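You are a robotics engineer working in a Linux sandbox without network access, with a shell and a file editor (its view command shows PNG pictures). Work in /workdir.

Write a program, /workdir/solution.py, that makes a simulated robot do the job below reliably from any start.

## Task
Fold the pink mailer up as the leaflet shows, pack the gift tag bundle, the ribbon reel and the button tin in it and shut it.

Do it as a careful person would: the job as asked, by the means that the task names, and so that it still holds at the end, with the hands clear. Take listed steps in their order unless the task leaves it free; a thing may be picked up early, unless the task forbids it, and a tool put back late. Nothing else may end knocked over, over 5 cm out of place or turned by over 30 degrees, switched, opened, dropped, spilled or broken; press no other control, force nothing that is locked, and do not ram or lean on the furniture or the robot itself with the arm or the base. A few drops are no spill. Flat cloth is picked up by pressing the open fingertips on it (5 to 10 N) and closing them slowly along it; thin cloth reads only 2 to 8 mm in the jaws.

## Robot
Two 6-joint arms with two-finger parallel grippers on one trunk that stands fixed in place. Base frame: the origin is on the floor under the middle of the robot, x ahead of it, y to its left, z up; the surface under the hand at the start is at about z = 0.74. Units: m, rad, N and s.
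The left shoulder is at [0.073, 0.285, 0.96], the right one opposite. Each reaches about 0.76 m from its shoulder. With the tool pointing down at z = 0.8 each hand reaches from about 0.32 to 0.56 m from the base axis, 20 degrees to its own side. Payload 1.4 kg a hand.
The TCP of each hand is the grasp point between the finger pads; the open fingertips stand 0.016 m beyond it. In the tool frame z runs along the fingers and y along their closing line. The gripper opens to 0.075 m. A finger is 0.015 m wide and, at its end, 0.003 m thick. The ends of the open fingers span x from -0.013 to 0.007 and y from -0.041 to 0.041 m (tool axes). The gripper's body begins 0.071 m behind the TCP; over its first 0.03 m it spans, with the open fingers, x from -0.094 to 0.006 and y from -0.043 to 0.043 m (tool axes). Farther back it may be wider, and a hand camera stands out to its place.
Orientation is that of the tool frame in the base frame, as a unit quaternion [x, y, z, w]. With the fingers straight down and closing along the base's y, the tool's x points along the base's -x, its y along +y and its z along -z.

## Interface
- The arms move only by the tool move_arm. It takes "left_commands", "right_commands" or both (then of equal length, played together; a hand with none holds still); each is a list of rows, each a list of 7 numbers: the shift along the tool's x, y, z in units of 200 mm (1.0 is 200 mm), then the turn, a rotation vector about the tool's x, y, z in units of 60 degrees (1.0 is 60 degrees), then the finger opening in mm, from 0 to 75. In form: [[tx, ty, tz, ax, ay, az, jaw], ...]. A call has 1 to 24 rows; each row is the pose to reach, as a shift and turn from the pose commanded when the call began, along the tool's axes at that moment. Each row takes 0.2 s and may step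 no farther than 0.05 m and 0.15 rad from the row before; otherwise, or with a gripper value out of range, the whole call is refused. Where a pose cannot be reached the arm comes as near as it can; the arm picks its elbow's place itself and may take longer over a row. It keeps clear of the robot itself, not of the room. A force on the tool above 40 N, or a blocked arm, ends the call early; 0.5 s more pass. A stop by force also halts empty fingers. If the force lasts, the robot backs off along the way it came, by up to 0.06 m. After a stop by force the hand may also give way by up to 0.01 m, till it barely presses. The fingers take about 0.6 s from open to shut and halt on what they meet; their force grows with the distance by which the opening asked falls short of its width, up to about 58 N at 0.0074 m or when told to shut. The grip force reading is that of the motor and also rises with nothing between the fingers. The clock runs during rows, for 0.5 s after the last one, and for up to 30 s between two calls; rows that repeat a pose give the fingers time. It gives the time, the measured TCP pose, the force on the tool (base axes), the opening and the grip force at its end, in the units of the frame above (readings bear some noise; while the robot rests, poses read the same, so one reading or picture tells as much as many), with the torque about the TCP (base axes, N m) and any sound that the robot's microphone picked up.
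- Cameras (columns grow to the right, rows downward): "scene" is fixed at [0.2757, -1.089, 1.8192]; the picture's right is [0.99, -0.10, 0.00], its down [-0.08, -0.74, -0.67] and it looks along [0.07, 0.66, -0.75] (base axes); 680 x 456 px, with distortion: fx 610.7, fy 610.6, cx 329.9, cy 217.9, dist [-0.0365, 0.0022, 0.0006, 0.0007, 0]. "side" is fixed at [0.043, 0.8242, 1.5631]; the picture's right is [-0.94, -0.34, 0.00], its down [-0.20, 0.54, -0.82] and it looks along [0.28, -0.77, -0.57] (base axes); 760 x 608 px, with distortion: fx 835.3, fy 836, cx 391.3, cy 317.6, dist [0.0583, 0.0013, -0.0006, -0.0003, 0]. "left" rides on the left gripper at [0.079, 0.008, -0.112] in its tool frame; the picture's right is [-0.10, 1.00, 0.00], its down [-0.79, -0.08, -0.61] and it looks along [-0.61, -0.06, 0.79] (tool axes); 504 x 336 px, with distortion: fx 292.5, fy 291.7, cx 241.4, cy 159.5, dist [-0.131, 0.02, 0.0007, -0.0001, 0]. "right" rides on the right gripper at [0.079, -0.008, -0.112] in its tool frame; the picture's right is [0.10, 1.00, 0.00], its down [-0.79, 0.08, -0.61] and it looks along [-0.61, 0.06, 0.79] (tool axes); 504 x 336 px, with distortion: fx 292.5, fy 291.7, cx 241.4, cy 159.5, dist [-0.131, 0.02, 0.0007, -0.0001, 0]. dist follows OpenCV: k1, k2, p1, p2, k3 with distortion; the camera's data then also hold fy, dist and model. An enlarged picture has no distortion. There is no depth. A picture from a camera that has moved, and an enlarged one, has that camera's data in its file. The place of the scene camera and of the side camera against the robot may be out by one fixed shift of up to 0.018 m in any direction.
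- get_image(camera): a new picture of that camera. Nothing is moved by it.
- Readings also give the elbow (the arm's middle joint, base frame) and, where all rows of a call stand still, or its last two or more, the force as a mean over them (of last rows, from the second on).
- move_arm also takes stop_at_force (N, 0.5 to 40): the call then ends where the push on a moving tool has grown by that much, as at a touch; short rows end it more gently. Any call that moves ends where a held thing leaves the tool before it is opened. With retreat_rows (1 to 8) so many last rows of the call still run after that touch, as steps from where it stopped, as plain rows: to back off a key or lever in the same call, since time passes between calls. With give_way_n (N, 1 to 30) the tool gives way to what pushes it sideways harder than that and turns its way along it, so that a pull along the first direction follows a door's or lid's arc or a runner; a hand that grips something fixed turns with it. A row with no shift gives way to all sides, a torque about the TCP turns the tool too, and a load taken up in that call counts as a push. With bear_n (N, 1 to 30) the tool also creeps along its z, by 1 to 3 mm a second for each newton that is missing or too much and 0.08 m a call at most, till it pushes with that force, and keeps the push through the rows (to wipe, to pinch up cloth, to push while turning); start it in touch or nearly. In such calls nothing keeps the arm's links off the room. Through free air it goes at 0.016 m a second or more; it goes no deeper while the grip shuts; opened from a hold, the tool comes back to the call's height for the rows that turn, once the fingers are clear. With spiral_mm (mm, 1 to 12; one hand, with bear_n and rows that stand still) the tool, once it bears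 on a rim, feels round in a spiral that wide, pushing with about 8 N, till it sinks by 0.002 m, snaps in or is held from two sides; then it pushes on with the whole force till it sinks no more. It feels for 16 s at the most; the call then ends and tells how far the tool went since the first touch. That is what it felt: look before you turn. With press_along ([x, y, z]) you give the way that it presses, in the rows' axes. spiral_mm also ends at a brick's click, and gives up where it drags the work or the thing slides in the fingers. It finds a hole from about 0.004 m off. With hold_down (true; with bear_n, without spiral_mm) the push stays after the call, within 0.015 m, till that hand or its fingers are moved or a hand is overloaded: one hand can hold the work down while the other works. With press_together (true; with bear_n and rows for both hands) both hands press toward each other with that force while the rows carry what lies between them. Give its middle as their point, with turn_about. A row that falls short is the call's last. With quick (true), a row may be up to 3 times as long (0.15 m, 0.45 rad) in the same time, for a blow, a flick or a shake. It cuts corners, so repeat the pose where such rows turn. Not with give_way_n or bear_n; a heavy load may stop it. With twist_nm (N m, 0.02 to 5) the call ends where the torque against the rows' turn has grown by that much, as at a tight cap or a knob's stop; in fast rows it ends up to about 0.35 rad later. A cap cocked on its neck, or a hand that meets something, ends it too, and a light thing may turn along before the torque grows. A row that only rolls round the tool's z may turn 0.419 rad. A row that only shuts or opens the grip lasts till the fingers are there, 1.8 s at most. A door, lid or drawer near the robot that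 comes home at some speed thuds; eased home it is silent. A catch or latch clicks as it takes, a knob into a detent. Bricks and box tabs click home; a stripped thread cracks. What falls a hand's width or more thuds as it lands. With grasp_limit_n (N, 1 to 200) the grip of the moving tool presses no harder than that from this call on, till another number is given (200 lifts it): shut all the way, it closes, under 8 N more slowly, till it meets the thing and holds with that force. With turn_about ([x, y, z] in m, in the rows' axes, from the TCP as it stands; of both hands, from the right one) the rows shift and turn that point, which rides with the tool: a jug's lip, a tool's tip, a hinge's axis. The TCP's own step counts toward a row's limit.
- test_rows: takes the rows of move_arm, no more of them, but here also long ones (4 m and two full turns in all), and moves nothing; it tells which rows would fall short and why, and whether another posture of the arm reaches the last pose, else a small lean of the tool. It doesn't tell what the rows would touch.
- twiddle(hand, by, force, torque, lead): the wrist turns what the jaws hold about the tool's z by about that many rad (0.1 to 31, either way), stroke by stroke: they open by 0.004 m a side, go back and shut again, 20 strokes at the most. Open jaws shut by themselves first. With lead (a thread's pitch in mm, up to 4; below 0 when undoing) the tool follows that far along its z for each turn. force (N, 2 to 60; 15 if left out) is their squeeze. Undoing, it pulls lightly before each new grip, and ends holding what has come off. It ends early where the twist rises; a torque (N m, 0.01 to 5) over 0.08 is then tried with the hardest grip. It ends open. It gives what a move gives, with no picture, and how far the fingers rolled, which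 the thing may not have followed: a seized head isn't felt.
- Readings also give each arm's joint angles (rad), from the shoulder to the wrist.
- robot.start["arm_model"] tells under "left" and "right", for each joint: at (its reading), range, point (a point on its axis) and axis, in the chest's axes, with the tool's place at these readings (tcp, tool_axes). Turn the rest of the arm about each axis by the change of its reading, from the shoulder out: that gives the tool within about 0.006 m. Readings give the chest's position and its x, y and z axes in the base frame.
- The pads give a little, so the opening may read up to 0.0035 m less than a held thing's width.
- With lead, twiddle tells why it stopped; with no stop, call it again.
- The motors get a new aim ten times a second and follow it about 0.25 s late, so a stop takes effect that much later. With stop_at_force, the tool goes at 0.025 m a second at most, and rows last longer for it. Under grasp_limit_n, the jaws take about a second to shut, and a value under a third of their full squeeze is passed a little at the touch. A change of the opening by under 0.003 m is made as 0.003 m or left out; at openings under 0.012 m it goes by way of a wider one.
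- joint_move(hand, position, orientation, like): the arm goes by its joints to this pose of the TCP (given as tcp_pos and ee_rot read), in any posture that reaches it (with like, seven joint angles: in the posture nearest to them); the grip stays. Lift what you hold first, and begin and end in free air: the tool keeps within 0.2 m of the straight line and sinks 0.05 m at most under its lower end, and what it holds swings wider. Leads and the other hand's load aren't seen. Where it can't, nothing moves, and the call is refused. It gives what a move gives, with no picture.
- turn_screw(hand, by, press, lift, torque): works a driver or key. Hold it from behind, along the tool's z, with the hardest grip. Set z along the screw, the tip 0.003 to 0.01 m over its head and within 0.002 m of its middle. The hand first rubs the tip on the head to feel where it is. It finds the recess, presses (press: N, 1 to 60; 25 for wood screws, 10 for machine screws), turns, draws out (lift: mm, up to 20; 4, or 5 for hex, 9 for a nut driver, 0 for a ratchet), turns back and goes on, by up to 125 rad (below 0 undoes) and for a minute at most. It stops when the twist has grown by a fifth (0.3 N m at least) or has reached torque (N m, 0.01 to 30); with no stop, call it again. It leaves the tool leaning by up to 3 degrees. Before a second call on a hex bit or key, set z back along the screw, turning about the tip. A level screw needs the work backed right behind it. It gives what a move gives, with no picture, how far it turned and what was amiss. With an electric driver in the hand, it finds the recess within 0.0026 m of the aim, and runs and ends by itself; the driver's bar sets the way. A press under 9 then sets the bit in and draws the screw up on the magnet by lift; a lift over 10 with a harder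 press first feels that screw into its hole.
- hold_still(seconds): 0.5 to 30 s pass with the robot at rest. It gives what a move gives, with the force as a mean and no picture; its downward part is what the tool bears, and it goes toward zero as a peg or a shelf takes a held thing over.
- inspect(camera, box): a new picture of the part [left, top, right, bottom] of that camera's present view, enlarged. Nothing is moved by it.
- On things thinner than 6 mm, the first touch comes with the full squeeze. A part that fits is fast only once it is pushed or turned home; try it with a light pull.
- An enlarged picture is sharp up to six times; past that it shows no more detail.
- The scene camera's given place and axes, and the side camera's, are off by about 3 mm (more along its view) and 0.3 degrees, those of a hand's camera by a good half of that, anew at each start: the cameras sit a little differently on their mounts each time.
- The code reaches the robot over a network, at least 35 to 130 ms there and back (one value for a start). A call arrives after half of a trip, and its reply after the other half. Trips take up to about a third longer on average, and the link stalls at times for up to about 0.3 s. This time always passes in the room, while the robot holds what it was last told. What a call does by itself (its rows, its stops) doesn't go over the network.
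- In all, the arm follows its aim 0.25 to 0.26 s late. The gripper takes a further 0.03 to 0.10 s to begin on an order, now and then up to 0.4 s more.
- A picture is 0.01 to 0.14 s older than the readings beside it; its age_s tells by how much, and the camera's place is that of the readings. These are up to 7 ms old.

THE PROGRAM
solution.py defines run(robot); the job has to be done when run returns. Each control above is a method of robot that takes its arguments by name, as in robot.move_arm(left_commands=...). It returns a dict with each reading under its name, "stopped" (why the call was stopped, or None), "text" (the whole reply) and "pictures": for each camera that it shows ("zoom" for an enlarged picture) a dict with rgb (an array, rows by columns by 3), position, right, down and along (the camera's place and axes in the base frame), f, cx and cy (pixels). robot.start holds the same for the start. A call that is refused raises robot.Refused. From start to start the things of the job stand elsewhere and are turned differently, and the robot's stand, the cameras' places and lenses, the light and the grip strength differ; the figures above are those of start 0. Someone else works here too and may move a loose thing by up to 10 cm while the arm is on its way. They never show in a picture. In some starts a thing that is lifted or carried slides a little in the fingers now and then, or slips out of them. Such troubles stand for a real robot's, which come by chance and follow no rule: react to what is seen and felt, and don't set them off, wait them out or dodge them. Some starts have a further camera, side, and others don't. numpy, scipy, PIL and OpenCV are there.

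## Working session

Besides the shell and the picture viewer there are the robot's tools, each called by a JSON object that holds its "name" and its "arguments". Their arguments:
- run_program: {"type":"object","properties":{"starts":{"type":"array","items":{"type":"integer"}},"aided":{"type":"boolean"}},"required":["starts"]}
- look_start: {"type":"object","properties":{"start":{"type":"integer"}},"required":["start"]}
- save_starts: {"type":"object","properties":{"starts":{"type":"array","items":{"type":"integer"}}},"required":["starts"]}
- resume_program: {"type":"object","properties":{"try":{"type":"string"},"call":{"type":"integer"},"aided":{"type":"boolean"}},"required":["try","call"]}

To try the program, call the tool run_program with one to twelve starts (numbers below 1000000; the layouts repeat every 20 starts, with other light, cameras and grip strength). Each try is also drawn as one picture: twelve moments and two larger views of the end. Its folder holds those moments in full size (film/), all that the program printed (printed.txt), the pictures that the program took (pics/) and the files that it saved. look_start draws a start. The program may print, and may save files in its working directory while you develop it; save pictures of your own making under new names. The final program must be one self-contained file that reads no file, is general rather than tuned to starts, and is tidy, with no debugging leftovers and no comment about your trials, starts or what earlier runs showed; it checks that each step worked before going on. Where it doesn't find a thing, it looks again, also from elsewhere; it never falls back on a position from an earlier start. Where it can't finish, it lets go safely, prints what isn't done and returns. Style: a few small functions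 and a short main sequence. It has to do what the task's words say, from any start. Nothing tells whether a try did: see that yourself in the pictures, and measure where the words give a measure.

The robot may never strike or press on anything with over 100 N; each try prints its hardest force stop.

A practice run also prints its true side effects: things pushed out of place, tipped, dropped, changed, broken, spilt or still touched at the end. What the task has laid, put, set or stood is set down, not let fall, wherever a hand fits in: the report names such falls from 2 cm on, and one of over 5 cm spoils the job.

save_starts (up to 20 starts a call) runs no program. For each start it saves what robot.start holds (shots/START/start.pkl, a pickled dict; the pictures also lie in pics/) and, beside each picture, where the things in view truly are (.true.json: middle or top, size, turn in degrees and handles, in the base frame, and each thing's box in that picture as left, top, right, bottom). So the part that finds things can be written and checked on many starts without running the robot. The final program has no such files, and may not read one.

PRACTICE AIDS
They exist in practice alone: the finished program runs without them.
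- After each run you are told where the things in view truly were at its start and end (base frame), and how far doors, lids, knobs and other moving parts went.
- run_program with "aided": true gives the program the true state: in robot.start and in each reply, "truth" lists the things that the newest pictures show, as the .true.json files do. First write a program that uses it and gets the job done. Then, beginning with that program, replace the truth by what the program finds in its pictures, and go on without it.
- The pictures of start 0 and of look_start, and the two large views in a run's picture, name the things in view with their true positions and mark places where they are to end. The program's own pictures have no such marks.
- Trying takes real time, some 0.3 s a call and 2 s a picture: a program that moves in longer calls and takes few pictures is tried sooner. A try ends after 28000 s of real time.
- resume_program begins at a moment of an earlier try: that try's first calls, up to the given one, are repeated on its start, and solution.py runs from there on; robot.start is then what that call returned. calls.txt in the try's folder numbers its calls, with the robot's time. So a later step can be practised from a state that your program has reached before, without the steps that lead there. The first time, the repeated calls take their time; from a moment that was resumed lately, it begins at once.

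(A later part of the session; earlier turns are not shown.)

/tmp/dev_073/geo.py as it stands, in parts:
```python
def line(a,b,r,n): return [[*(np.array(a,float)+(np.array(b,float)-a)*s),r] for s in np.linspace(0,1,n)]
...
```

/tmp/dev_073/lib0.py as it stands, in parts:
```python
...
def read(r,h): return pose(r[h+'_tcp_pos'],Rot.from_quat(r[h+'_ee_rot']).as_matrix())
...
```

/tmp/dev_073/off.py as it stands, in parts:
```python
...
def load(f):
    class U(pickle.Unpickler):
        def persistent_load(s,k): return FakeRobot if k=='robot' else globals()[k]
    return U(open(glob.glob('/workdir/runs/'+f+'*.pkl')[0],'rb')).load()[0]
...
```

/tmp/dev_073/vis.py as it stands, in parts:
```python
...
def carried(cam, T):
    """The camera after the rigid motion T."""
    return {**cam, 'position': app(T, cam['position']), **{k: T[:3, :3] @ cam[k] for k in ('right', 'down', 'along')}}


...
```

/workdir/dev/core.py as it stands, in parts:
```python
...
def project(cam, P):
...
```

```bash
cd /workdir; cat dev/off.py | head -30; ls runs/088_start158/pics | head -8; python3 - <<'E'
import cv2,numpy as np
a=cv2.imread('runs/088_start158/pics/000_scene.png');b=cv2.imread('runs/088_start158/pics/000_side.png')
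print(a.shape,b.shape)
def grid(i):
    i=np.clip((i/255.)**0.6*255,0,255).astype('uint8');i=cv2.resize(i,None,fx=1.25,fy=1.25)
    for x in range(0,800,50): cv2.putText(i,str(x),(int(x*1.25),12),0,.4,(0,0,255));cv2.line(i,(int(x*1.25),0),(int(x*1.25),5),(0,0,255))
    for y in range(50,700,50): cv2.putText(i,str(y),(0,int(y*1.25)),0,.4,(0,0,255))
    return i
a,b=grid(a),grid(b);h=max(a.shape[0],b.shape[0]);p=lambda i:np.pad(i,((0,h-i.shape[0]),(0,0),(0,0)))
cv2.imwrite('/tmp/a.png',np.hstack([p(a),p(b)]))
E
```

```text
import pickle,sys,glob,time
for f in('core','box','vis','items','cal','job','main','geo'): exec(compile(open('/workdir/dev/%s.py'%f).read(),f+'.py','exec'))
np.set_printoptions(suppress=True, linewidth=170, precision=2)
def bp(B): return '(%.1f %.1f %.1f)'%(B[0,3]*1e3,B[1,3]*1e3,heading(B))
class FakeRobot:
    start=pickle.load(open('/workdir/shots/1/start.pkl','rb'));Refused=KeyError
    def hold_still(seconds): pass
rig=Rig(FakeRobot);L,R=rig.arms
def load(f):
    class U(pickle.Unpickler):
        def persistent_load(s,k): return FakeRobot if k=='robot' else globals()[k]
    return U(open(glob.glob('/workdir/runs/'+f+'*.pkl')[0],'rb')).load()[0]
def slab(a,q,jaw):
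    S,lab=spheres(a,q,jaw);h=(np.hypot(np.maximum(S[:,0]-.15,0),np.maximum(np.abs(S[:,2]-.895)-.025,0))-S[:,3])*1000
    return round(h.min()),lab[h.argmin()],(S[h.argmin()]*1000).round()
000_left.json
000_left.png
000_right.json
000_right.png
000_scene.json
000_scene.png
000_side.json
000_side.png
(456, 680, 3) (608, 760, 3)
```

View /tmp/a.png

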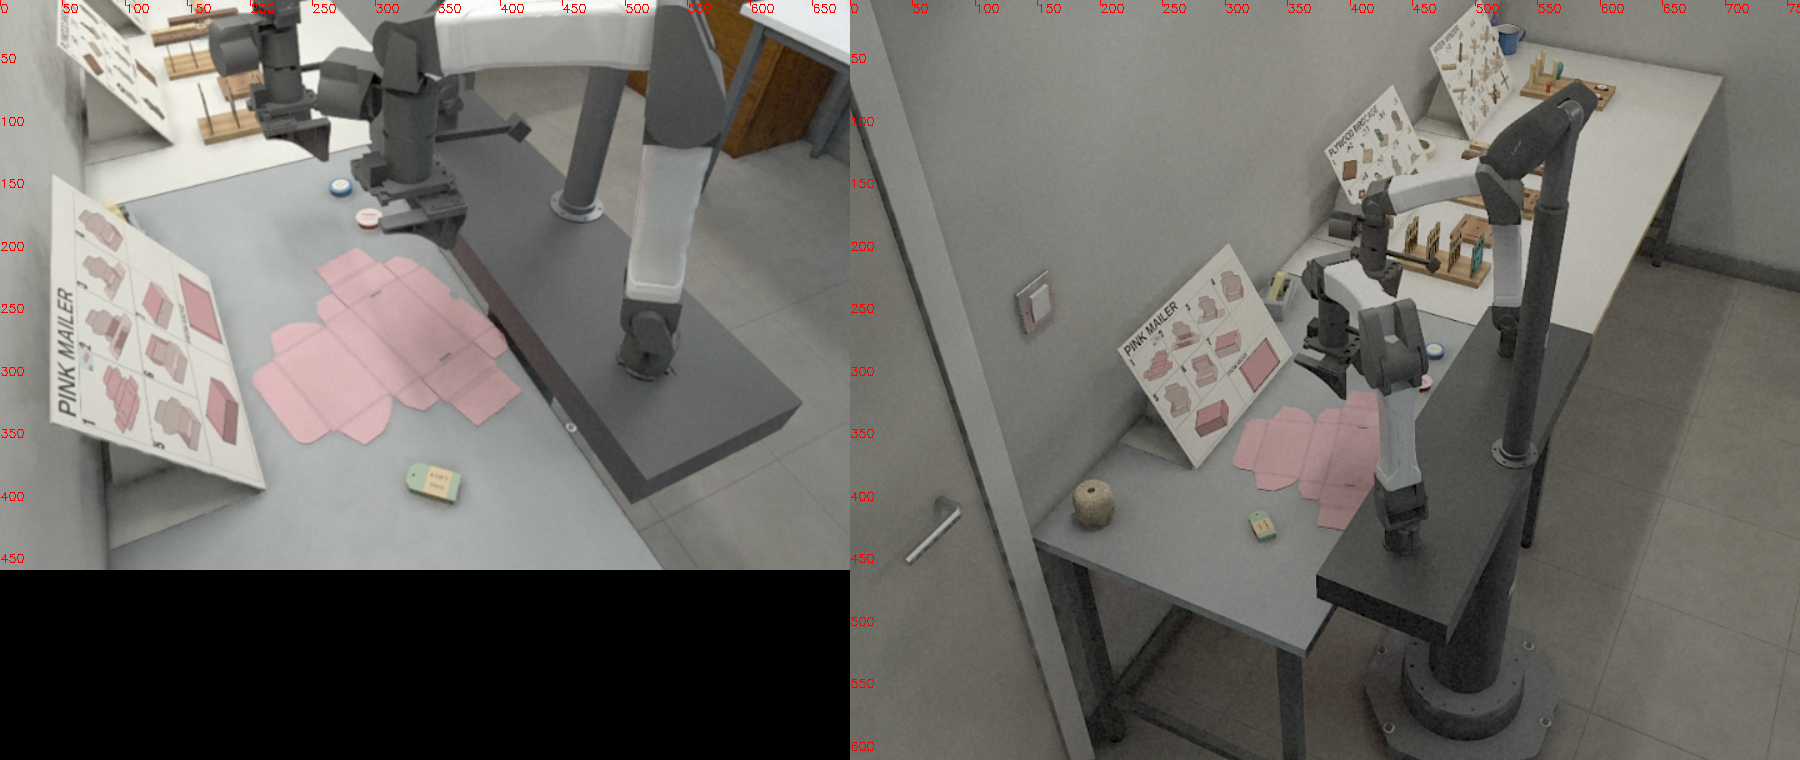

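```bash
cd /workdir; cat > /tmp/d.py <<'E'
exec(open('/workdir/dev/off.py').read())
job=load('088_start158/ck1_102')
cams={k:carried(c,job.eyes.shift[k]) for k,c in job.eyes.fixed.items()}
for a,b in (((517.6,385),(374.4,461)),((505.6,401.6),(373.6,478.4))):
    r=least_squares(lambda P:np.r_[project(cams['scene'],P)-a,project(cams['side'],P)-b],[.15,.4,.8]);print(r.x*1000,r.fun)
print(job.foot)
E
python3 /tmp/d.py; cd dev; python3 - <<'E'
import pickle,cv2,numpy as np,glob
ims=[]
for f in ['088_start147/thing0028','088_start147/thing0030','088_start149/thing0042']:
    d=pickle.load(open('/workdir/runs/'+f+'.pkl','rb'));ims.append(cv2.imdecode(d['cams'][0]['jpg'],1)[...,::-1])
top=np.hstack(ims)
fs=sorted(glob.glob('/workdir/runs/088_start149/pics/*.png'));print([f.split('/')[-1] for f in fs][-22:])
cv2.imwrite('/tmp/a.png',top)
E
```

```text
[166.32 434.88 852.43] [ 0.   -0.29 -0.33  0.33]
[167.23 434.18 794.88] [-0.02  0.63  0.72 -0.67]
0.554
['062_scene.png', '063_side.png', '064_left.png', '065_right.png', '067_scene.png', '068_side.png', '069_left.png', '070_right.png', '072_scene.png', '073_side.png', '074_left.png', '075_right.png', '077_scene.png', '078_side.png', '079_left.png', '080_right.png', '082_scene.png', '083_side.png', '084_left.png', '085_right.png', '087_scene.png', '088_side.png']
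```

View /tmp/a.png

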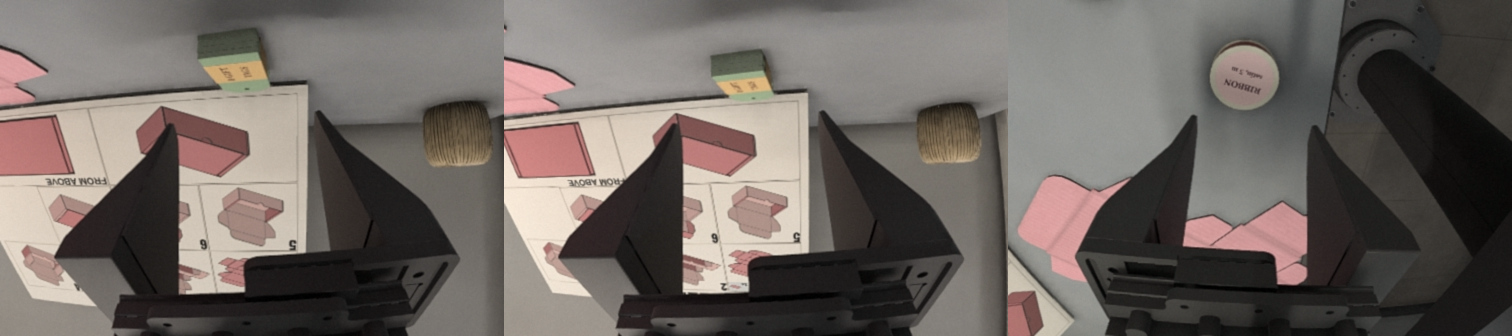

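```bash
cd /workdir/runs/088_start149/pics; python3 - <<'E'
import cv2,numpy as np
f=lambda n:cv2.resize(cv2.imread(n),None,fx=330/cv2.imread(n).shape[0],fy=330/cv2.imread(n).shape[0],interpolation=cv2.INTER_AREA)
import glob
fs=sorted(glob.glob('*.png'));print(fs[20:48])
rows=[np.hstack([f(n) for n in r]) for r in (('057_scene.png','058_side.png','060_right.png'),('062_scene.png','063_side.png','065_right.png'),('067_scene.png','068_side.png','070_right.png'))]
cv2.imwrite('/tmp/a.png',np.vstack(rows))
E
```

```text
['025_scene.png', '026_side.png', '027_left.png', '028_right.png', '031_right.png', '042_scene.png', '043_side.png', '044_left.png', '045_right.png', '048_right.png', '057_scene.png', '058_side.png', '059_left.png', '060_right.png', '062_scene.png', '063_side.png', '064_left.png', '065_right.png', '067_scene.png', '068_side.png', '069_left.png', '070_right.png', '072_scene.png', '073_side.png', '074_left.png', '075_right.png', '077_scene.png', '078_side.png']
```

View /tmp/a.png

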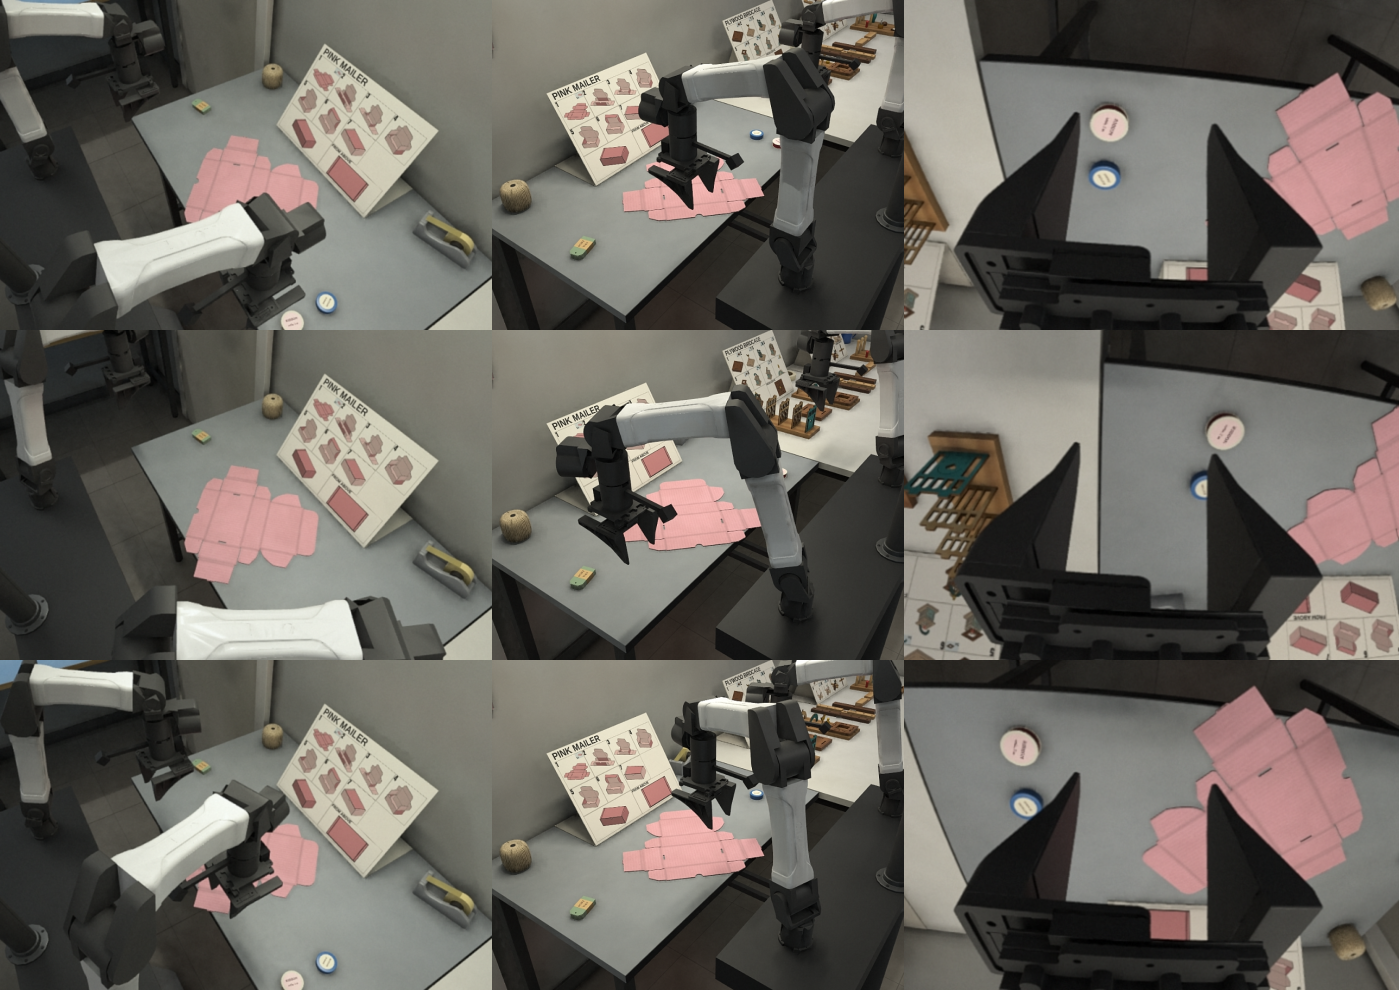

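```bash
cd /workdir/dev; wc -l *.py; cat mk.sh; cat core.py
```

```text
    31 box.py
   134 cal.py
   323 core.py
   146 dbg.py
    79 dry.py
    34 e1.py
     7 ed.py
    89 geo.py
    99 items.py
   625 job.py
     8 last.py
     8 lay.py
    79 lib0.py
    10 lk.py
     5 lkl.py
   217 main.py
    14 mont.py
    15 off.py
    11 pics.py
    14 plot.py
   206 vis.py
    48 vis0.py
     9 x1.py
    13 x2.py
     8 x3.py
    28 x4.py
  2260 total
#!/bin/bash
# dev build: mk.sh [extra.py ...]; final build: mk.sh final
cd /workdir/dev
if [ "$1" = final ]; then cat core.py box.py vis.py items.py cal.py job.py main.py > /workdir/solution.py
else cat core.py box.py vis.py items.py cal.py job.py main.py dbg.py "$@" > /workdir/solution.py; fi
import re
from contextlib import suppress
import numpy as np
import cv2
from scipy.optimize import least_squares

X, Y, Z = np.eye(3)
SIDES = ('left', 'right')
DOWN = np.diag([-1., 1, -1])


def unit(v):
    v = np.asarray(v, float)
    return v / np.linalg.norm(v)


def expm(v):
    return cv2.Rodrigues(np.asarray(v, float))[0]


def logm(R):
    return cv2.Rodrigues(np.ascontiguousarray(R[:3, :3]))[0].ravel()


def rot(axis, deg):
    return expm(unit(axis) * np.radians(deg))


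def pose(p=(0, 0, 0), R=np.eye(3)):
    T = np.eye(4)
    T[:3, :3], T[:3, 3] = R, p
    return T


def inv(T):
    return pose(-T[:3, :3].T @ T[:3, 3], T[:3, :3].T)


def app(T, p):
    return np.asarray(p, float) @ T[:3, :3].T + T[:3, 3]


def about(point, R):
    return pose(point - R @ point, R)


def nudge(x, centre=np.zeros(3)):
    return pose(x[:3]) @ about(centre, expm(x[3:6]))


def blend(A, B, s):
    return pose(A[:3, 3] + s * (B[:3, 3] - A[:3, 3]), A[:3, :3] @ expm(s * logm(inv(A) @ B)))


def gap(A, B):
    return np.linalg.norm(B[:3, 3] - A[:3, 3]), np.linalg.norm(logm(inv(A) @ B))


def heading(T):
    return np.degrees(logm(T)[2])


def spread(poses, step, turn):
    """Places along a list of poses, counted in poses, that lie at most a step and a turn apart."""
    counts = [max(1, int(np.ceil(max(np.divide(gap(A, B), (step, turn))) - 1e-6))) for A, B in zip(poses, poses[1:])]
    return np.concatenate([i + np.arange(1, n + 1) / n for i, n in enumerate(counts)])


def between(poses, s):
    i = min(int(s), len(poses) - 2)
    return blend(poses[i], poses[i + 1], s - i)


def divide(A, targets, step, turn):
    return [between([A] + targets, s) for s in spread([A] + targets, step, turn)]


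def quat_matrix(q):
    q = unit(q)
    return expm(unit(q[:3]) * 2 * np.arccos(np.clip(q[3], -1, 1)))


class Failed(Exception):
    pass


class Halted(Failed):
    pass


JOINTS = [0, 1, 3, 4, 5, 6]
STIFF = np.array([80., 80, 80, 10, 10, 10])
FLEX = np.array([0, 0.04, 0.06, 0.12, 0.12, 0])
BORNE = np.triu(np.ones((4, 4)))[[0, 0, 1, 2, 3, 3]] * [14.4, 9.6, 4.6, 9.3]
TIP = pose([0, 0, 0.016])
MARGIN = np.array([0.08, 0.08, 0.08, 0.15, 0.1, 0.1])


class Arm:
    load = np.zeros(6)

    def __init__(self, start, side):
        m = start['arm_model'][side]
        chest = np.array(start['chest position'])
        self.side, self.tag, self.sign = side, side[0].upper(), 1 if side == 'left' else -1
        self.rest = np.radians([-10 * self.sign, 50, 90, 40, 90, 0])
        self.zero = np.array(m['at'])[JOINTS]
        self.range = np.array(m['range'])[JOINTS]
        self.points = np.array(m['point'])[JOINTS] + chest
        self.axes = np.array([unit(m['axis'][j]) for j in JOINTS])
        self.home = pose(np.array(m['tcp']) + chest, expm(logm(np.array(m['tool_axes']).T)))
        self.offset, self.seat = np.zeros(6), np.zeros(3)
        self.mount = np.eye(4)
        self.trim = np.zeros((2, 6))
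        self.jaw = 1000 * start[side + '_finger_gap']
        self.update(start)
        self.cmd, self.qc = self.read.copy(), self.q.copy()
        self.goal = self.tip()

    def update(self, reply):
        s = self.side
        self.posture = dict(position=reply[s + '_tcp_pos'], orientation=reply[s + '_ee_rot'], like=reply[s + '_joint angles'])
        self.read = pose(reply[s + '_tcp_pos'], quat_matrix(reply[s + '_ee_rot']))
        self.q = np.array(reply[s + '_joint angles'])[JOINTS]
        self.q = (self.q + self.ik(self.read, self.q, limits=False)[0]) / 2
        self.force = np.array(reply[s + '_contact_force'])
        self.width = 1000 * reply[s + '_finger_gap']

    def row(self, T, jaw):
        D = inv(self.cmd) @ T
        return [float(x) for x in (*D[:3, 3] / 0.2, *logm(D) / np.radians(60), np.clip(jaw, 0, 75))]

    def chain(self, q):
        T, P, A = np.eye(4), [], []
        for p, a, d in zip(self.points, self.axes, q - self.zero):
            P.append(app(T, p))
            A.append(T[:3, :3] @ a)
            T = T @ about(p, expm(a * d))
        return T @ self.home, np.array(P), np.array(A)

    def fk(self, q):
        return self.chain(q)[0]

    def ik(self, T, q, limits=True, tool=np.eye(4), offset=0):
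        """Joint angles for a pose; at a joint's end the place is kept and the turn gives."""
        w = np.array([1, 1, 1, .03, .03, .03])
        lo, hi = self.range[:, 0] + MARGIN, self.range[:, 1] - MARGIN
        for _ in range(50):
            C, P, A = self.chain(q + offset)
            C = C @ tool
            e = np.r_[T[:3, 3] - C[:3, 3], logm(T[:3, :3] @ C[:3, :3].T)] * w
            J = np.vstack([np.cross(A, C[:3, 3] - P).T, A.T]) * w[:, None]
            d = np.linalg.solve(J.T @ J + 5e-6 * np.eye(6), J.T @ e)
            if limits:
                J[:, ((q <= lo) & (d < 0)) | ((q >= hi) & (d > 0))] = 0
                d = np.linalg.solve(J.T @ J + 5e-6 * np.eye(6), J.T @ e)
            if np.abs(d).max() < 2e-4:
                break
            q = q + d * min(1, 0.3 / np.abs(d).max())
            if limits:
                q = np.clip(q, lo, hi)
        return q, (np.linalg.norm(e[:3]), np.linalg.norm(e[3:]) / w[3])

    def weight(self, q):
        """The moment of the arm's own weight on each joint."""
        T, P, A = self.chain(q)
        places = np.array([(P[1] + P[2]) / 2, (P[2] + P[3]) / 2, (P[3] + P[4]) / 2, app(T, [-.044, 0, -.11])])
        d = places - P[:, None]
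        return ((A[:, 1:2] * d[..., 0] - A[:, :1] * d[..., 1]) * BORNE).sum(1)

    def bend(self, q):
        return self.offset + FLEX * self.weight(q) / STIFF

    def true(self, q):
        return pose(self.seat) @ self.fk(q + self.bend(q))

    def tip(self, q=None):
        return self.true(self.q if q is None else q) @ TIP

    def solve(self, T, q=None):
        q = self.q if q is None else q
        for _ in range(2):
            q, error = self.ik(pose(-self.seat) @ T, q, tool=TIP, offset=self.bend(q))
        return q, error

    def lag(self, q):
        """How far each joint trails its command, going down and going up; friction grows with the weight borne."""
        width = np.array([0.38, 0.43, 0.4, 1.45, 1.2, 1.05]) + 0.125 * np.abs(self.weight(q)) * [0, 1, 1, 0, 0, 0]
        return np.radians(np.array([-width, width]) + [0, -0.12, -0.14, 0, 0, 0]) + self.trim

    def plan(self, path, push):
        """Joint commands that carry the fingertip along path despite the joints' friction."""
        out, q, at = [], self.q, self.q.copy()
        for T, F in zip(path, push):
            q, e = self.solve(T, q)
            if e[0] > 0.004 or e[1] > 0.6:
                raise Halted('the %s hand cannot reach %s' % (self.side, T[:3, 3].round(3)))
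            s = np.clip((q - at) / np.radians(0.35), -1, 1)
            _, P, A = self.chain(q)
            load = (np.cross(A, T[:3, 3] - self.seat - P) @ F[:3] + A @ F[3:]) / STIFF * 1.12
            lag = self.lag(q)
            at = np.where(np.abs(s) == 1, q, at)
            out.append(q + lag.mean(0) + s * (lag[1] - lag[0]) / 2 + load)
        self.want, self.way, self.load = q, s, F
        return out


class Rig:
    def __init__(self, robot):
        self.robot = robot
        self.arms = [Arm(robot.start, s) for s in SIDES]
        self.clicks = 0

    def note(self, reply):
        for a in self.arms:
            a.update(reply)
        self.clicks += 'click' in str(reply.get('heard'))

    def anchor(self, arm):
        """Makes the pose where a hand stands its commanded pose, which is unknown after a row fell short."""
        arm.cmd, arm.qc = arm.read.copy(), arm.q.copy()
        with suppress(self.robot.Refused):
            self.note(self.robot.joint_move(hand=arm.side, **arm.posture))

    def play(self, commands, jaws={}, carry=False, **options):
        """Sends joint commands {arm: [q, ...]} of equal length as rows. False: what was carried has slipped."""
        arms, commands = list(commands), {a: np.clip(q, *(a.range + [0.025, -0.025]).T) for a, q in commands.items()}
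        todo = [{a: (a.fk(q[i]), jaws[a][i] if a in jaws else a.jaw) for a, q in commands.items()} for i in range(len(commands[arms[0]]))]
        while todo:
            rows, last = [], {a: a.cmd for a in arms}
            for i, aim in enumerate(todo):
                k = max(int(max(np.divide(gap(last[a], aim[a][0]), (0.049, 0.147)))) + 1 for a in arms)
                if len(rows) + k > 24:
                    break
                rows += [(i, {a: (blend(last[a], aim[a][0], (j + 1) / k), aim[a][1]) for a in arms}) for j in range(k)]
                last = {a: aim[a][0] for a in arms}
            reply = self.robot.move_arm(**{a.side + '_commands': [a.row(*r[a]) for _, r in rows] for a in arms}, **options)
            self.note(reply)
            stop = reply['stopped'] or next((k for k in reply if 'out of reach' in k), None)
            done = min(int(re.search(r'row (\d+)', stop + ' row 99')[1]), len(rows)) if stop else len(rows)
            for a in arms:
                a.cmd, a.jaw = rows[done - 1][1][a]
                a.qc = commands[a][-1]
            todo = todo[rows[done - 1][0] + 1:]
            if stop:
                for a in self.arms:
                    if reply['stopped']:
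                        a.cmd, a.qc = a.read.copy(), a.q.copy()
                    elif a in arms:
                        self.anchor(a)
                if carry or 'left the tool' not in stop:
                    for a in arms:
                        a.goal, a.load = a.tip(), np.zeros(6)
                    if 'left the tool' in stop:
                        return False
                    raise Halted('a move was cut short')
                if not todo:
                    return self.play({a: q[-1:] for a, q in commands.items()}, **options)
        for a in arms:
            a.qc = commands[a][-1]
        return True

    def move(self, paths, step=0.035, turn=0.12, jaw={}, push={}, free=False, wait=0, **options):
        """Carries each arm's fingertip through its poses; jaw is an opening or one per pose, push a force on the work."""
        paths = {a: [a.goal] + (p if isinstance(p, list) else [p]) for a, p in paths.items()}
        places = {a: spread(p, step, turn) for a, p in paths.items()}
        n = max(map(len, places.values()))
        before, commands, jaws = {a: a.q for a in paths}, {}, {}
        for a, p in paths.items():
            s = np.interp(np.linspace(0, 1, n + 1)[1:], np.linspace(0, 1, len(places[a]) + 1), np.r_[0, places[a]])
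            dense = [between(p, x) for x in s]
            loads = [a.load] + (push[a] if isinstance(push.get(a), list) else [push.get(a, np.zeros(6))] * (len(p) - 1))
            loads = np.array([np.r_[F, np.zeros(6 - len(F))] for F in loads])
            commands[a] = a.plan(dense, np.array([np.interp(s, range(len(p)), F) for F in loads.T]).T)
            j = jaw.get(a, a.jaw)
            jaws[a] = list(np.interp(s, range(len(p)), [a.jaw, *j])) if np.ndim(j) else [j] * n
            commands[a] += commands[a][-1:] * wait
            jaws[a] += jaws[a][-1:] * wait
        for a, p in paths.items():
            a.goal = p[-1]
        ok = self.play(commands, jaws, **options)
        if ok and free:
            for a in paths:
                for j in np.flatnonzero((np.abs(a.way) == 1) & ((a.q - before[a]) * a.way > np.radians(0.3))):
                    k = int(a.way[j] > 0)
                    a.trim[k, j] += 0.15 * np.clip(a.qc[j] - a.q[j] - a.lag(a.q)[k, j], -0.01, 0.01)
        return ok

    def jaws(self, arm, opening, rows=2, **options):
        """Opens or shuts a hand where it stands."""
        self.play({arm: [arm.qc] * rows}, {arm: [opening] * rows}, **options)

    def settle(self, arms, tol=0.0015, tries=3):
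        for _ in range(tries):
            off = [a for a in arms if gap(a.tip(), a.goal)[0] > tol]
            if not off:
                return
            commands = {}
            for a in off:
                T, P, A = a.chain(a.q + a.offset)
                p = a.tip()[:3, 3]
                J = np.cross(A, p - a.seat - P).T
                held, lag = a.qc - a.q, a.lag(a.q)
                e = a.solve(a.goal)[0] - a.q
                w = np.where(np.abs(e) > np.radians(0.2), 1, 0.05) * np.array([1, .6, .6, 1.5, 2, 0])
                e = w * np.linalg.solve(J @ (J * w).T + 1e-4 * np.eye(3), a.goal[:3, 3] - p).dot(J)
                e *= min(1, 0.025 / np.abs(e).max())
                s = np.sign(e) * (np.abs(e) > np.radians(0.08))
                lead = np.where(s > 0, np.maximum(lag[1], held), np.minimum(lag[0], held))
                aim = np.where(s != 0, a.q + 0.75 * e + lead, a.q + 0.7 * held)
                commands[a] = [aim - 0.25 * s * np.abs(lead - held), aim]
            self.play(commands)


def project(cam, P):
    V = (np.asarray(P, float) - cam['position']) @ np.array([cam['right'], cam['down'], cam['along']]).T
    x, y = V[..., 0] / V[..., 2], V[..., 1] / V[..., 2]
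    if 'dist' in cam:
        k1, k2, p1, p2, k3 = cam['dist']
        r = x * x + y * y
        g = 1 + k1 * r + k2 * r * r + k3 * r ** 3
        x, y = x * g + 2 * p1 * x * y + p2 * (r + 2 * x * x), y * g + p1 * (r + 2 * y * y) + 2 * p2 * x * y
    return np.stack([cam['f'] * x + cam['cx'], cam.get('fy', cam['f']) * y + cam['cy']], -1)
```

```bash
cd /workdir/dev; cat main.py; cat items.py
```

```text
class Job(Lid):
    """Making room, packing, and the order of the steps."""

    # The tool's lean at the end of the arm's reach, and by how much the jaws may then have to turn a thing.
    STRETCHED = (45, 40)

    def find(self, *names):
        """Finds these things, if need be from several places, and notes any other loose one that shows."""
        self.step_aside(*self.rig.arms)
        missing = list(self.loose)
        for least, y in ((0.8, 0.45), (0.8, 0.18), (0.78, 0.3), (0.75, 0.55), (0.72, 0.3), (0.69, 0.3)):
            cams = self.eyes.around()
            found = {name: find_thing(cams, name, (self.foot / 2 + 0.08, 0, TABLE), (self.foot / 2 - 0.08, 0.7), least) for name in missing}
            self.loose.update({name: T for name, T in found.items() if T is not None})
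            missing = [name for name in names if name in missing and found[name] is None]
            if not missing:
                return
            self.rig.move({a: easy(a, np.array([0.33, y * a.sign, 0.97])) for a in self.rig.arms}, free=True)
        raise Failed('the %s is not in sight' % missing[0])

    def sight(self, arm, name, T, G, jaw):
        """Brings the hand to short of the pose G; gives the place of the thing at T as that hand sees it, or None if it has gone."""
        for _ in range(3):
            short = lifted(G @ pose([0, 0, -0.04]), 0.025)
            self.rig.move({arm: [lifted(short, 0.06), short]}, jaw={arm: jaw}, free=True)
            seen = find_thing([self.eyes.hand(arm)], name, T[:3, 3], (0.03, 0.03))
            if seen is None or gap(seen, T)[0] < 0.02:
                return seen
            G, T = pose((seen - T)[:3, 3]) @ G, seen
        return None

    def shove(self, arm, name, T, target):
        """Slides a thing over the table under the shut fingertips."""
        def over(p, z):
            return easy(arm, np.r_[p[:2], TABLE + TALL + z], -85 * arm.sign)
        rig = self.rig
        T = self.sight(arm, name, T, over(T[:3, 3], 0.01), 60)
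        if T is not None:
            way = unit(np.r_[target - T[:2, 3], 0])
            p = T[:3, 3] - 0.004 * way
            rig.move({arm: over(p, 0.02)}, jaw={arm: 0}, wait=2)
            rig.settle([arm], 0.003, 2)
            rig.move({arm: over(p, 0)}, step=0.008)
            rig.move({arm: over(p, 0)}, push={arm: -6 * Z})
            rig.move({arm: [over(s, 0) for s in np.linspace(p[:2], target, 6)[1:]]}, push={arm: 2 * way - 6 * Z}, step=0.02)
            rig.move({arm: [lifted(arm.tip(), z) for z in (0, 0.015, 0.1)]}, step=0.02)

    def fetch(self, arm, name, target):
        """Brings a far thing nearer between the fingers."""
        if self.pick(arm, name, *self.STRETCHED):
            G = pose([*target, TABLE + 0.004], rot(-Y, self.STRETCHED[0]) @ DOWN)
            if self.rig.move({arm: [lifted(arm.goal, 0.015), lifted(G, 0.015)]}, step=0.02, carry=True):
                self.rig.move({arm: G}, step=0.006)
            self.rig.jaws(arm, 70, grasp_limit_n=200)
            self.rig.move({arm: [lifted(arm.goal, z) for z in (0.03, 0.1)]})

    def put_aside(self, name, y=0.33):
        """Brings a thing to a free spot within easy reach, so far to its own side."""
        T = self.loose[name]
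        arm = self.left if T[1, 3] > 0 else self.right
        others = [P[:2, 3] for n, P in self.loose.items() if n != name]
        far = np.linalg.norm((T[:3, 3] - arm.points[0])[:2]) > 0.56 and self.grasp(arm, name, T, *self.STRETCHED) is not None

        def room(spot):
            way = np.linspace(T[:2, 3], spot, 8)[2:]
            return min([0.085] + [np.linalg.norm(way - p, axis=1).min() for p in others]) - 0.05 * np.linalg.norm(spot - T[:2, 3])
        first, last = (0.42, 0.48) if far else (0.37, 0.48) if name == TAGS else (0.3, 0.52)
        target = max((np.array([x, y * arm.sign]) for x in np.linspace(max(self.foot - 0.355, first), last, 9)), key=room)
        if far:
            self.fetch(arm, name, target)
        else:
            self.shove(arm, name, T, target)

    def make_room(self):
        """Slides the things that lie where the folding goes on to the sides."""
        def clear():
            self.find(*THINGS)
            inside[:] = [name for name, T in self.loose.items()
                         if abs(T[1, 3]) < np.interp(T[0, 3] - self.station, (-0.16, -0.12, 0.16, 0.2), (0.26, 0.3, 0.3, 0.25))]
            return not inside
        inside = []
        self.until(clear, lambda: self.put_aside(max(inside, key=lambda name: abs(self.loose[name][1, 3]))), 'there is no room to fold', tries=7)

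    def lay_out(self):
        """Finds the blank, learns how arms and cameras truly stand, and lays the blank before the robot."""
        self.step_aside(*self.rig.arms)
        self.B = self.eyes.survey(find_mailer(self.eyes.around(), {}), [((-40, 110, 130), -20, 10, 0), ((0, 110, 80), -70, 20, 0), ((-30, 110, 90), 0, 0, 40)])
        self.step_aside(*self.rig.arms, jaw=0)
        self.eyes.align(self.B)
        self.foot = find_leaflet(self.eyes.around())
        self.station = np.interp(self.foot, (0.55, 0.62, 0.72, 0.8), (0.4, 0.42, 0.42, 0.46))
        self.askew = 48 * (self.foot < 0.635)
        self.loose = dict.fromkeys(THINGS)
        self.make_room()
        self.lay(-3)
        self.B = self.eyes.survey(self.B, [((-30, 110, 80), 0, 0, 40), ((-40, 120, 70), 35, 0, 0), ((40, 110, 50), 0, 35, 0),
                                           ((-60, 100, 70), -90, 5, 15), ((-20, 150, 100), 0, 10, 0), ((0, 100, 40), -40, 40, 0)])
        self.stand_by(*self.rig.arms)
        self.eyes.align(self.B)

    def grasp(self, arm, name, T, lean, slack=0):
        """The best tool pose to take a thing by, or None if there is none."""
        options = []
        turns = [(heading(T) + end + d, abs(d)) for end in (0, 180) for d in np.arange(-slack, slack + 1, 10)]
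        for yaw, skew in turns if name == TAGS else [(-arm.sign * yaw, 0) for yaw in range(-45, 136, 15)]:
            G = pose(T[:3, 3], rot(Z, yaw)) @ pose([0, 0, 0.004], rot(-Y, lean) @ DOWN)
            q, (off, askew) = arm.solve(lifted(G, 0.04), arm.rest)
            ease = np.r_[q - arm.range[:, 0], arm.range[:, 1] - q, q[2] - 0.45, 0.5].min()
            fingers = app(G, [[0, y, 0] for y in (-0.04, 0.04)])
            room = min([np.linalg.norm(fingers - P[:3, 3], axis=1).min() for n, P in self.loose.items() if n != name] + [0.05])
            body = app(G, [[0.09, 0, -0.14], [-0.098, 0, -0.073], [-0.044, 0, -0.19], [0, 0.05, -0.03], [0, -0.05, -0.03]])
            clear = self.angles['front'] < 45 or (np.abs(app(inv(self.B), body)[:, :2]) > [0.09, 0.15]).any(1).all()
            if off < 0.001 and askew < 0.03 and ease > 0.17 and room > 0.036 and clear and body[:, 0].min() > 0.19:
                options.append((ease + 20 * room - 0.001 * abs(heading(G @ pose(R=DOWN))) - 0.008 * skew, G))
        return max(options, key=lambda o: o[0])[1] if options else None

    def pick(self, arm, name, *how):
        """Takes a thing off the table. True if the hand holds it."""
        rig, T, width = self.rig, self.loose[name], THINGS[name][0]
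        T = self.sight(arm, name, T, self.grasp(arm, name, T, *how), 72)
        G = None if T is None else self.grasp(arm, name, T, *how)
        if G is not None:
            rig.move({arm: lifted(G, 0.03)})
            rig.settle([arm], 0.002, 2)
            rig.move({arm: G}, step=0.008)
            rig.jaws(arm, width + 12)
            rig.jaws(arm, 0, 4, grasp_limit_n=18)
            if abs(arm.width - width + 1.5) < 4:
                return True
            rig.jaws(arm, 72, grasp_limit_n=200)
        rig.move({arm: [lifted(arm.goal, z) for z in (0.02, 0.08)]})
        return False

    def put_in(self, arm, name, side, yaw, lean):
        """Carries a thing round the open lid and sets it down in the tray's middle, or a finger's width from the side wall that it has touched."""
        def place(u, v, z, mirror=side * arm.sign):
            return self.at(arm, (u, v * mirror, z), yaw, lean * (yaw == 0), lean * (yaw != 0))

        def carry(path, step):
            if rig.move({arm: path}, step=step, carry=True) and arm.width > width - 8:
                rig.settle([arm], 0.002, 2)
                return True
        rig, width, v = self.rig, THINGS[name][0], 40
        way = [place(-30, 215, 80, 1), place(-22, 120, 82, 1)]
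        if (carry([lifted(arm.goal, 0.015), lifted(arm.goal, 0.04), *way, place(-10, v, 80)], 0.025)
                and carry([place(-7, v, 45), place(-5, 45, 29), place(-4, 68, 27)], 0.006)):
            v = 1000 * abs(app(inv(self.B), arm.tip()[:3, 3])[1]) - (16 if side == arm.sign else 21)
            carry([place(-3, v + 6, 14), place(-2, v, 9), place(-2, v, 6.5)], 0.005)
        rig.jaws(arm, width + 6, grasp_limit_n=200)
        if app(inv(self.B), arm.goal[:3, 3])[2] < 0.06:
            rig.move({arm: [lifted(arm.goal, 0.018), place(-7, v, 45), place(-12, v, 80), *way[::-1]]}, step=0.015)
        self.B = self.B @ pose(0.008 * side * Y)

    def in_tray(self):
        """Looks into the tray from above. True if more lies in it than before."""
        arm, before = self.left if heading(self.B) > 0 else self.right, self.filled
        over = [self.at(arm, (-26, v, 115), 90, 12, 6) for v in (190, 60)]
        self.rig.move({arm: over}, jaw={arm: 75}, free=True)
        self.filled = covered(self.eyes.hand(arm), self.B)
        self.rig.move({arm: over[0]}, free=True)
        return self.filled > before + 700

    def stow(self, name, side):
        """Packs a thing, or first brings it to where it can be taken. The mailer is turned so that the wrist stays clear of the open lid."""
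        yaw, lean = (0, 33) if name == TAGS else (90, 23)
        self.find(name)
        T = self.loose[name]
        arm = self.left if T[1, 3] > 0 else self.right
        sign = -arm.sign if name == TAGS else arm.sign
        if heading(self.B) * sign < 28:
            self.hold(self.left if sign > 0 else self.right, turn=40 * sign)
            self.let_go()
            self.look()
        if self.grasp(arm, name, T, lean) is None:
            self.put_aside(name, 0.26 if abs(T[1, 3]) > 0.3 else 0.33)
        elif self.pick(arm, name, lean):
            self.taken = True
            self.put_in(arm, name, side, yaw, lean)
            self.stand_by(*self.rig.arms, off=240)
            self.look()

    def pack(self):
        self.hold(self.right, turn=-40)
        self.let_go()
        self.look()
        self.filled = 0
        for name, side in zip(THINGS, (0, 1, -1)):
            self.taken = False
            self.until(lambda: self.taken and self.in_tray(), lambda: self.stow(name, side), 'the %s does not get into the mailer' % name, tries=7)
            del self.loose[name]
        self.stand_by(*self.rig.arms)

    def steps(self):
        return [('lay the blank out', self.lay_out), ('fold the front and back walls', self.fold_walls), ('fold the ears', self.fold_ears),
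                ('fold the side walls', self.fold_sides), ('pack the things', self.pack), ('fold the wings', self.fold_wings), ('shut the lid', self.shut)]

    def withdraw(self):
        """Opens both hands and lifts them clear."""
        for arm in self.rig.arms:
            try:
                self.back_off(arm)
            except (Failed, self.rig.robot.Refused):
                pass


def run(robot):
    job = Job(robot)
    steps = job.steps()
    try:
        while steps:
            steps[0][1]()
            del steps[0]
    except (Failed, robot.Refused) as trouble:
        job.withdraw()
        print('Stopped: %s. Not done: %s.' % (trouble, ', '.join(name for name, _ in steps)))


def disc(r):
    return [r * np.array([np.cos(a), np.sin(a)]) for a in np.arange(32) * np.pi / 16]


# Per thing: its width in the jaws, the colour of its sides, and the shapes (mm) and colours on its top.
TALL = 0.016
GREY = (140, 142, 145)
TAGS = 'gift tag bundle'
THINGS = {
    TAGS: (37, (60, 75, 55), [(mirrored([(-33, 11), (-24, 18.5), (33, 18.5)]), (135, 172, 135)),
                              (mirrored([(-8, 18.5), (21, 18.5)]), (205, 168, 115))]),
    'ribbon reel': (50, (85, 45, 50), [(disc(25), (228, 222, 210)), (disc(21), (228, 207, 207))]),
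    'button tin': (48, (40, 70, 110), [(disc(24), (75, 118, 175)), (disc(17), (205, 200, 185))])}


def contrasts(rgb):
    r, g, b = np.moveaxis(np.log(rgb.astype(np.float32) + 25), -1, 0)
    return np.dstack([(r + g + b) / 3, 2 * (r - g), r + g - 2 * b])


def likeness(name, turn, slant, cell):
    """How a thing looks, laid out on the plane of its top, from a camera that sees its foot shifted by slant; and where to compare."""
    _, side, shapes = THINGS[name]
    n = int(0.045 / cell)
    image, mask = np.full((6 * n + 3, 6 * n + 3, 3), GREY, np.uint8), np.zeros((6 * n + 3, 6 * n + 3), np.float32)
    for outline, colour, shift in [(shapes[0][0], side, s * slant) for s in np.linspace(0, 1, 6)] + [(*s, 0) for s in shapes]:
        p = np.int32(((np.array(outline) / 1000 @ rot(Z, turn)[:2, :2].T + shift) * 3 / cell + 3 * n + 1)[:, ::-1] * 16)
        cv2.fillPoly(image, [p], colour, shift=4)
        cv2.fillPoly(mask, [p], 1, shift=4)
        cv2.polylines(mask, [p], True, 1, int(0.05 / cell), shift=4)
    image, mask = (cv2.resize(i, None, fx=1 / 3, fy=1 / 3, interpolation=cv2.INTER_AREA) for i in (image, mask))
    return contrasts(cv2.GaussianBlur(image, (0, 0), 0.6)), mask / mask.sum()


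def agreement(view, look, weight):
    """The weighted correlation of a look with each part of a view."""
    def sums(image, kernel):
        return cv2.matchTemplate(np.ascontiguousarray(image), kernel, cv2.TM_CCORR)
    look = look - np.tensordot(weight, look, 2)
    spread = sums((view ** 2).sum(2), weight) - sum(sums(view[..., k], weight) ** 2 for k in range(3))
    return sums(view, look * weight[..., None]) / np.sqrt((spread + 0.002) * ((look ** 2).sum(2) * weight).sum())


def match_thing(cam, name, centre, span, cell, turns):
    xs, ys = (c + np.arange(-s - 0.045, s + 0.045, cell) for c, s in zip(centre, span))
    view = table_map(cam, cam['rgb'], xs, ys, centre[2] + TALL)
    view = np.where(np.isnan(view[..., :1]), np.array(GREY) * 0.7, view)
    view = contrasts(cv2.morphologyEx(view, cv2.MORPH_CLOSE, np.ones((3, 3))) if cell < 0.002 else view)
    ray = centre - cam['position']
    best = (-1,)
    for turn in turns if name == TAGS else [0]:
        look, weight = likeness(name, turn, TALL * ray[:2] / ray[2], cell)
        _, value, _, (j, i) = cv2.minMaxLoc(agreement(view, look, weight))
        best = max(best, (value, xs[i + len(look) // 2], ys[j + len(look) // 2], turn))
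    return best


def find_thing(cams, name, centre, span, least=0.56):
    """A thing's place as the best of the pictures shows it, or None."""
    found = []
    for cam in cams:
        _, x, y, turn = match_thing(cam, name, np.array(centre), span, 0.003, range(0, 360, 15))
        found.append(match_thing(cam, name, np.array([x, y, centre[2]]), (0.008, 0.008), 0.001, range(turn - 12, turn + 13, 3)))
    value, x, y, turn = max(found)
    return pose([x, y, centre[2]], rot(Z, turn)) if value > least else None


def covered(cam, B):
    """How many square mm of the tray's floor are covered by things, which are all less red than the card."""
    P = np.stack(np.meshgrid(np.arange(-44, 47, 2), np.arange(-78, 79, 2), 18), -1)[:, :, 0] / 1000
    r, g, _ = sample(cam['rgb'].astype(np.float32), project(cam, app(B, P))).T
    tint = 1 - g / (r + 1)
    return 4 * (tint < 0.65 * np.nanpercentile(tint, 75)).sum()


def lid_angle(cams, B, angles):
    """The widest opening at which all pictures show card where the lid would be."""
    P = np.array([(u, v, 0) for u in (170, 180, 190, 200) for v in range(-78, 79, 6)]) / 1000
    card = []
    for lid in range(91):
        Q = app(B @ frames({**angles, 'lid': lid})['lid'], P)
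        card.append(np.all([sample(cam['hint'], project(cam, Q)[None]) > 0.5 for cam in cams], 0).mean())
    return np.argmax(np.array(card) > 0.85 * max(card))


def find_leaflet(cams):
    """The x of the leaflet's foot: the nearest long, straight rise from the table's grey to white."""
    xs, ys = np.arange(0.45, 0.95, 0.002), np.arange(-0.45, 0.35, 0.005)
    found = []
    for cam in cams:
        white = table_map(cam, cam['rgb'].min(2), xs, ys, TABLE)
        rise = white[8:] / (white[:-8] + 1)
        long = np.flatnonzero(((rise > 1.15) & (white[:-8] > 70)).mean(1) > 0.25)
        found += [xs[long[0] + 7]] if len(long) else []
    if not found:
        raise Failed('the leaflet is not in sight')
    return np.median([x for x in found if x < min(found) + 0.02])
```

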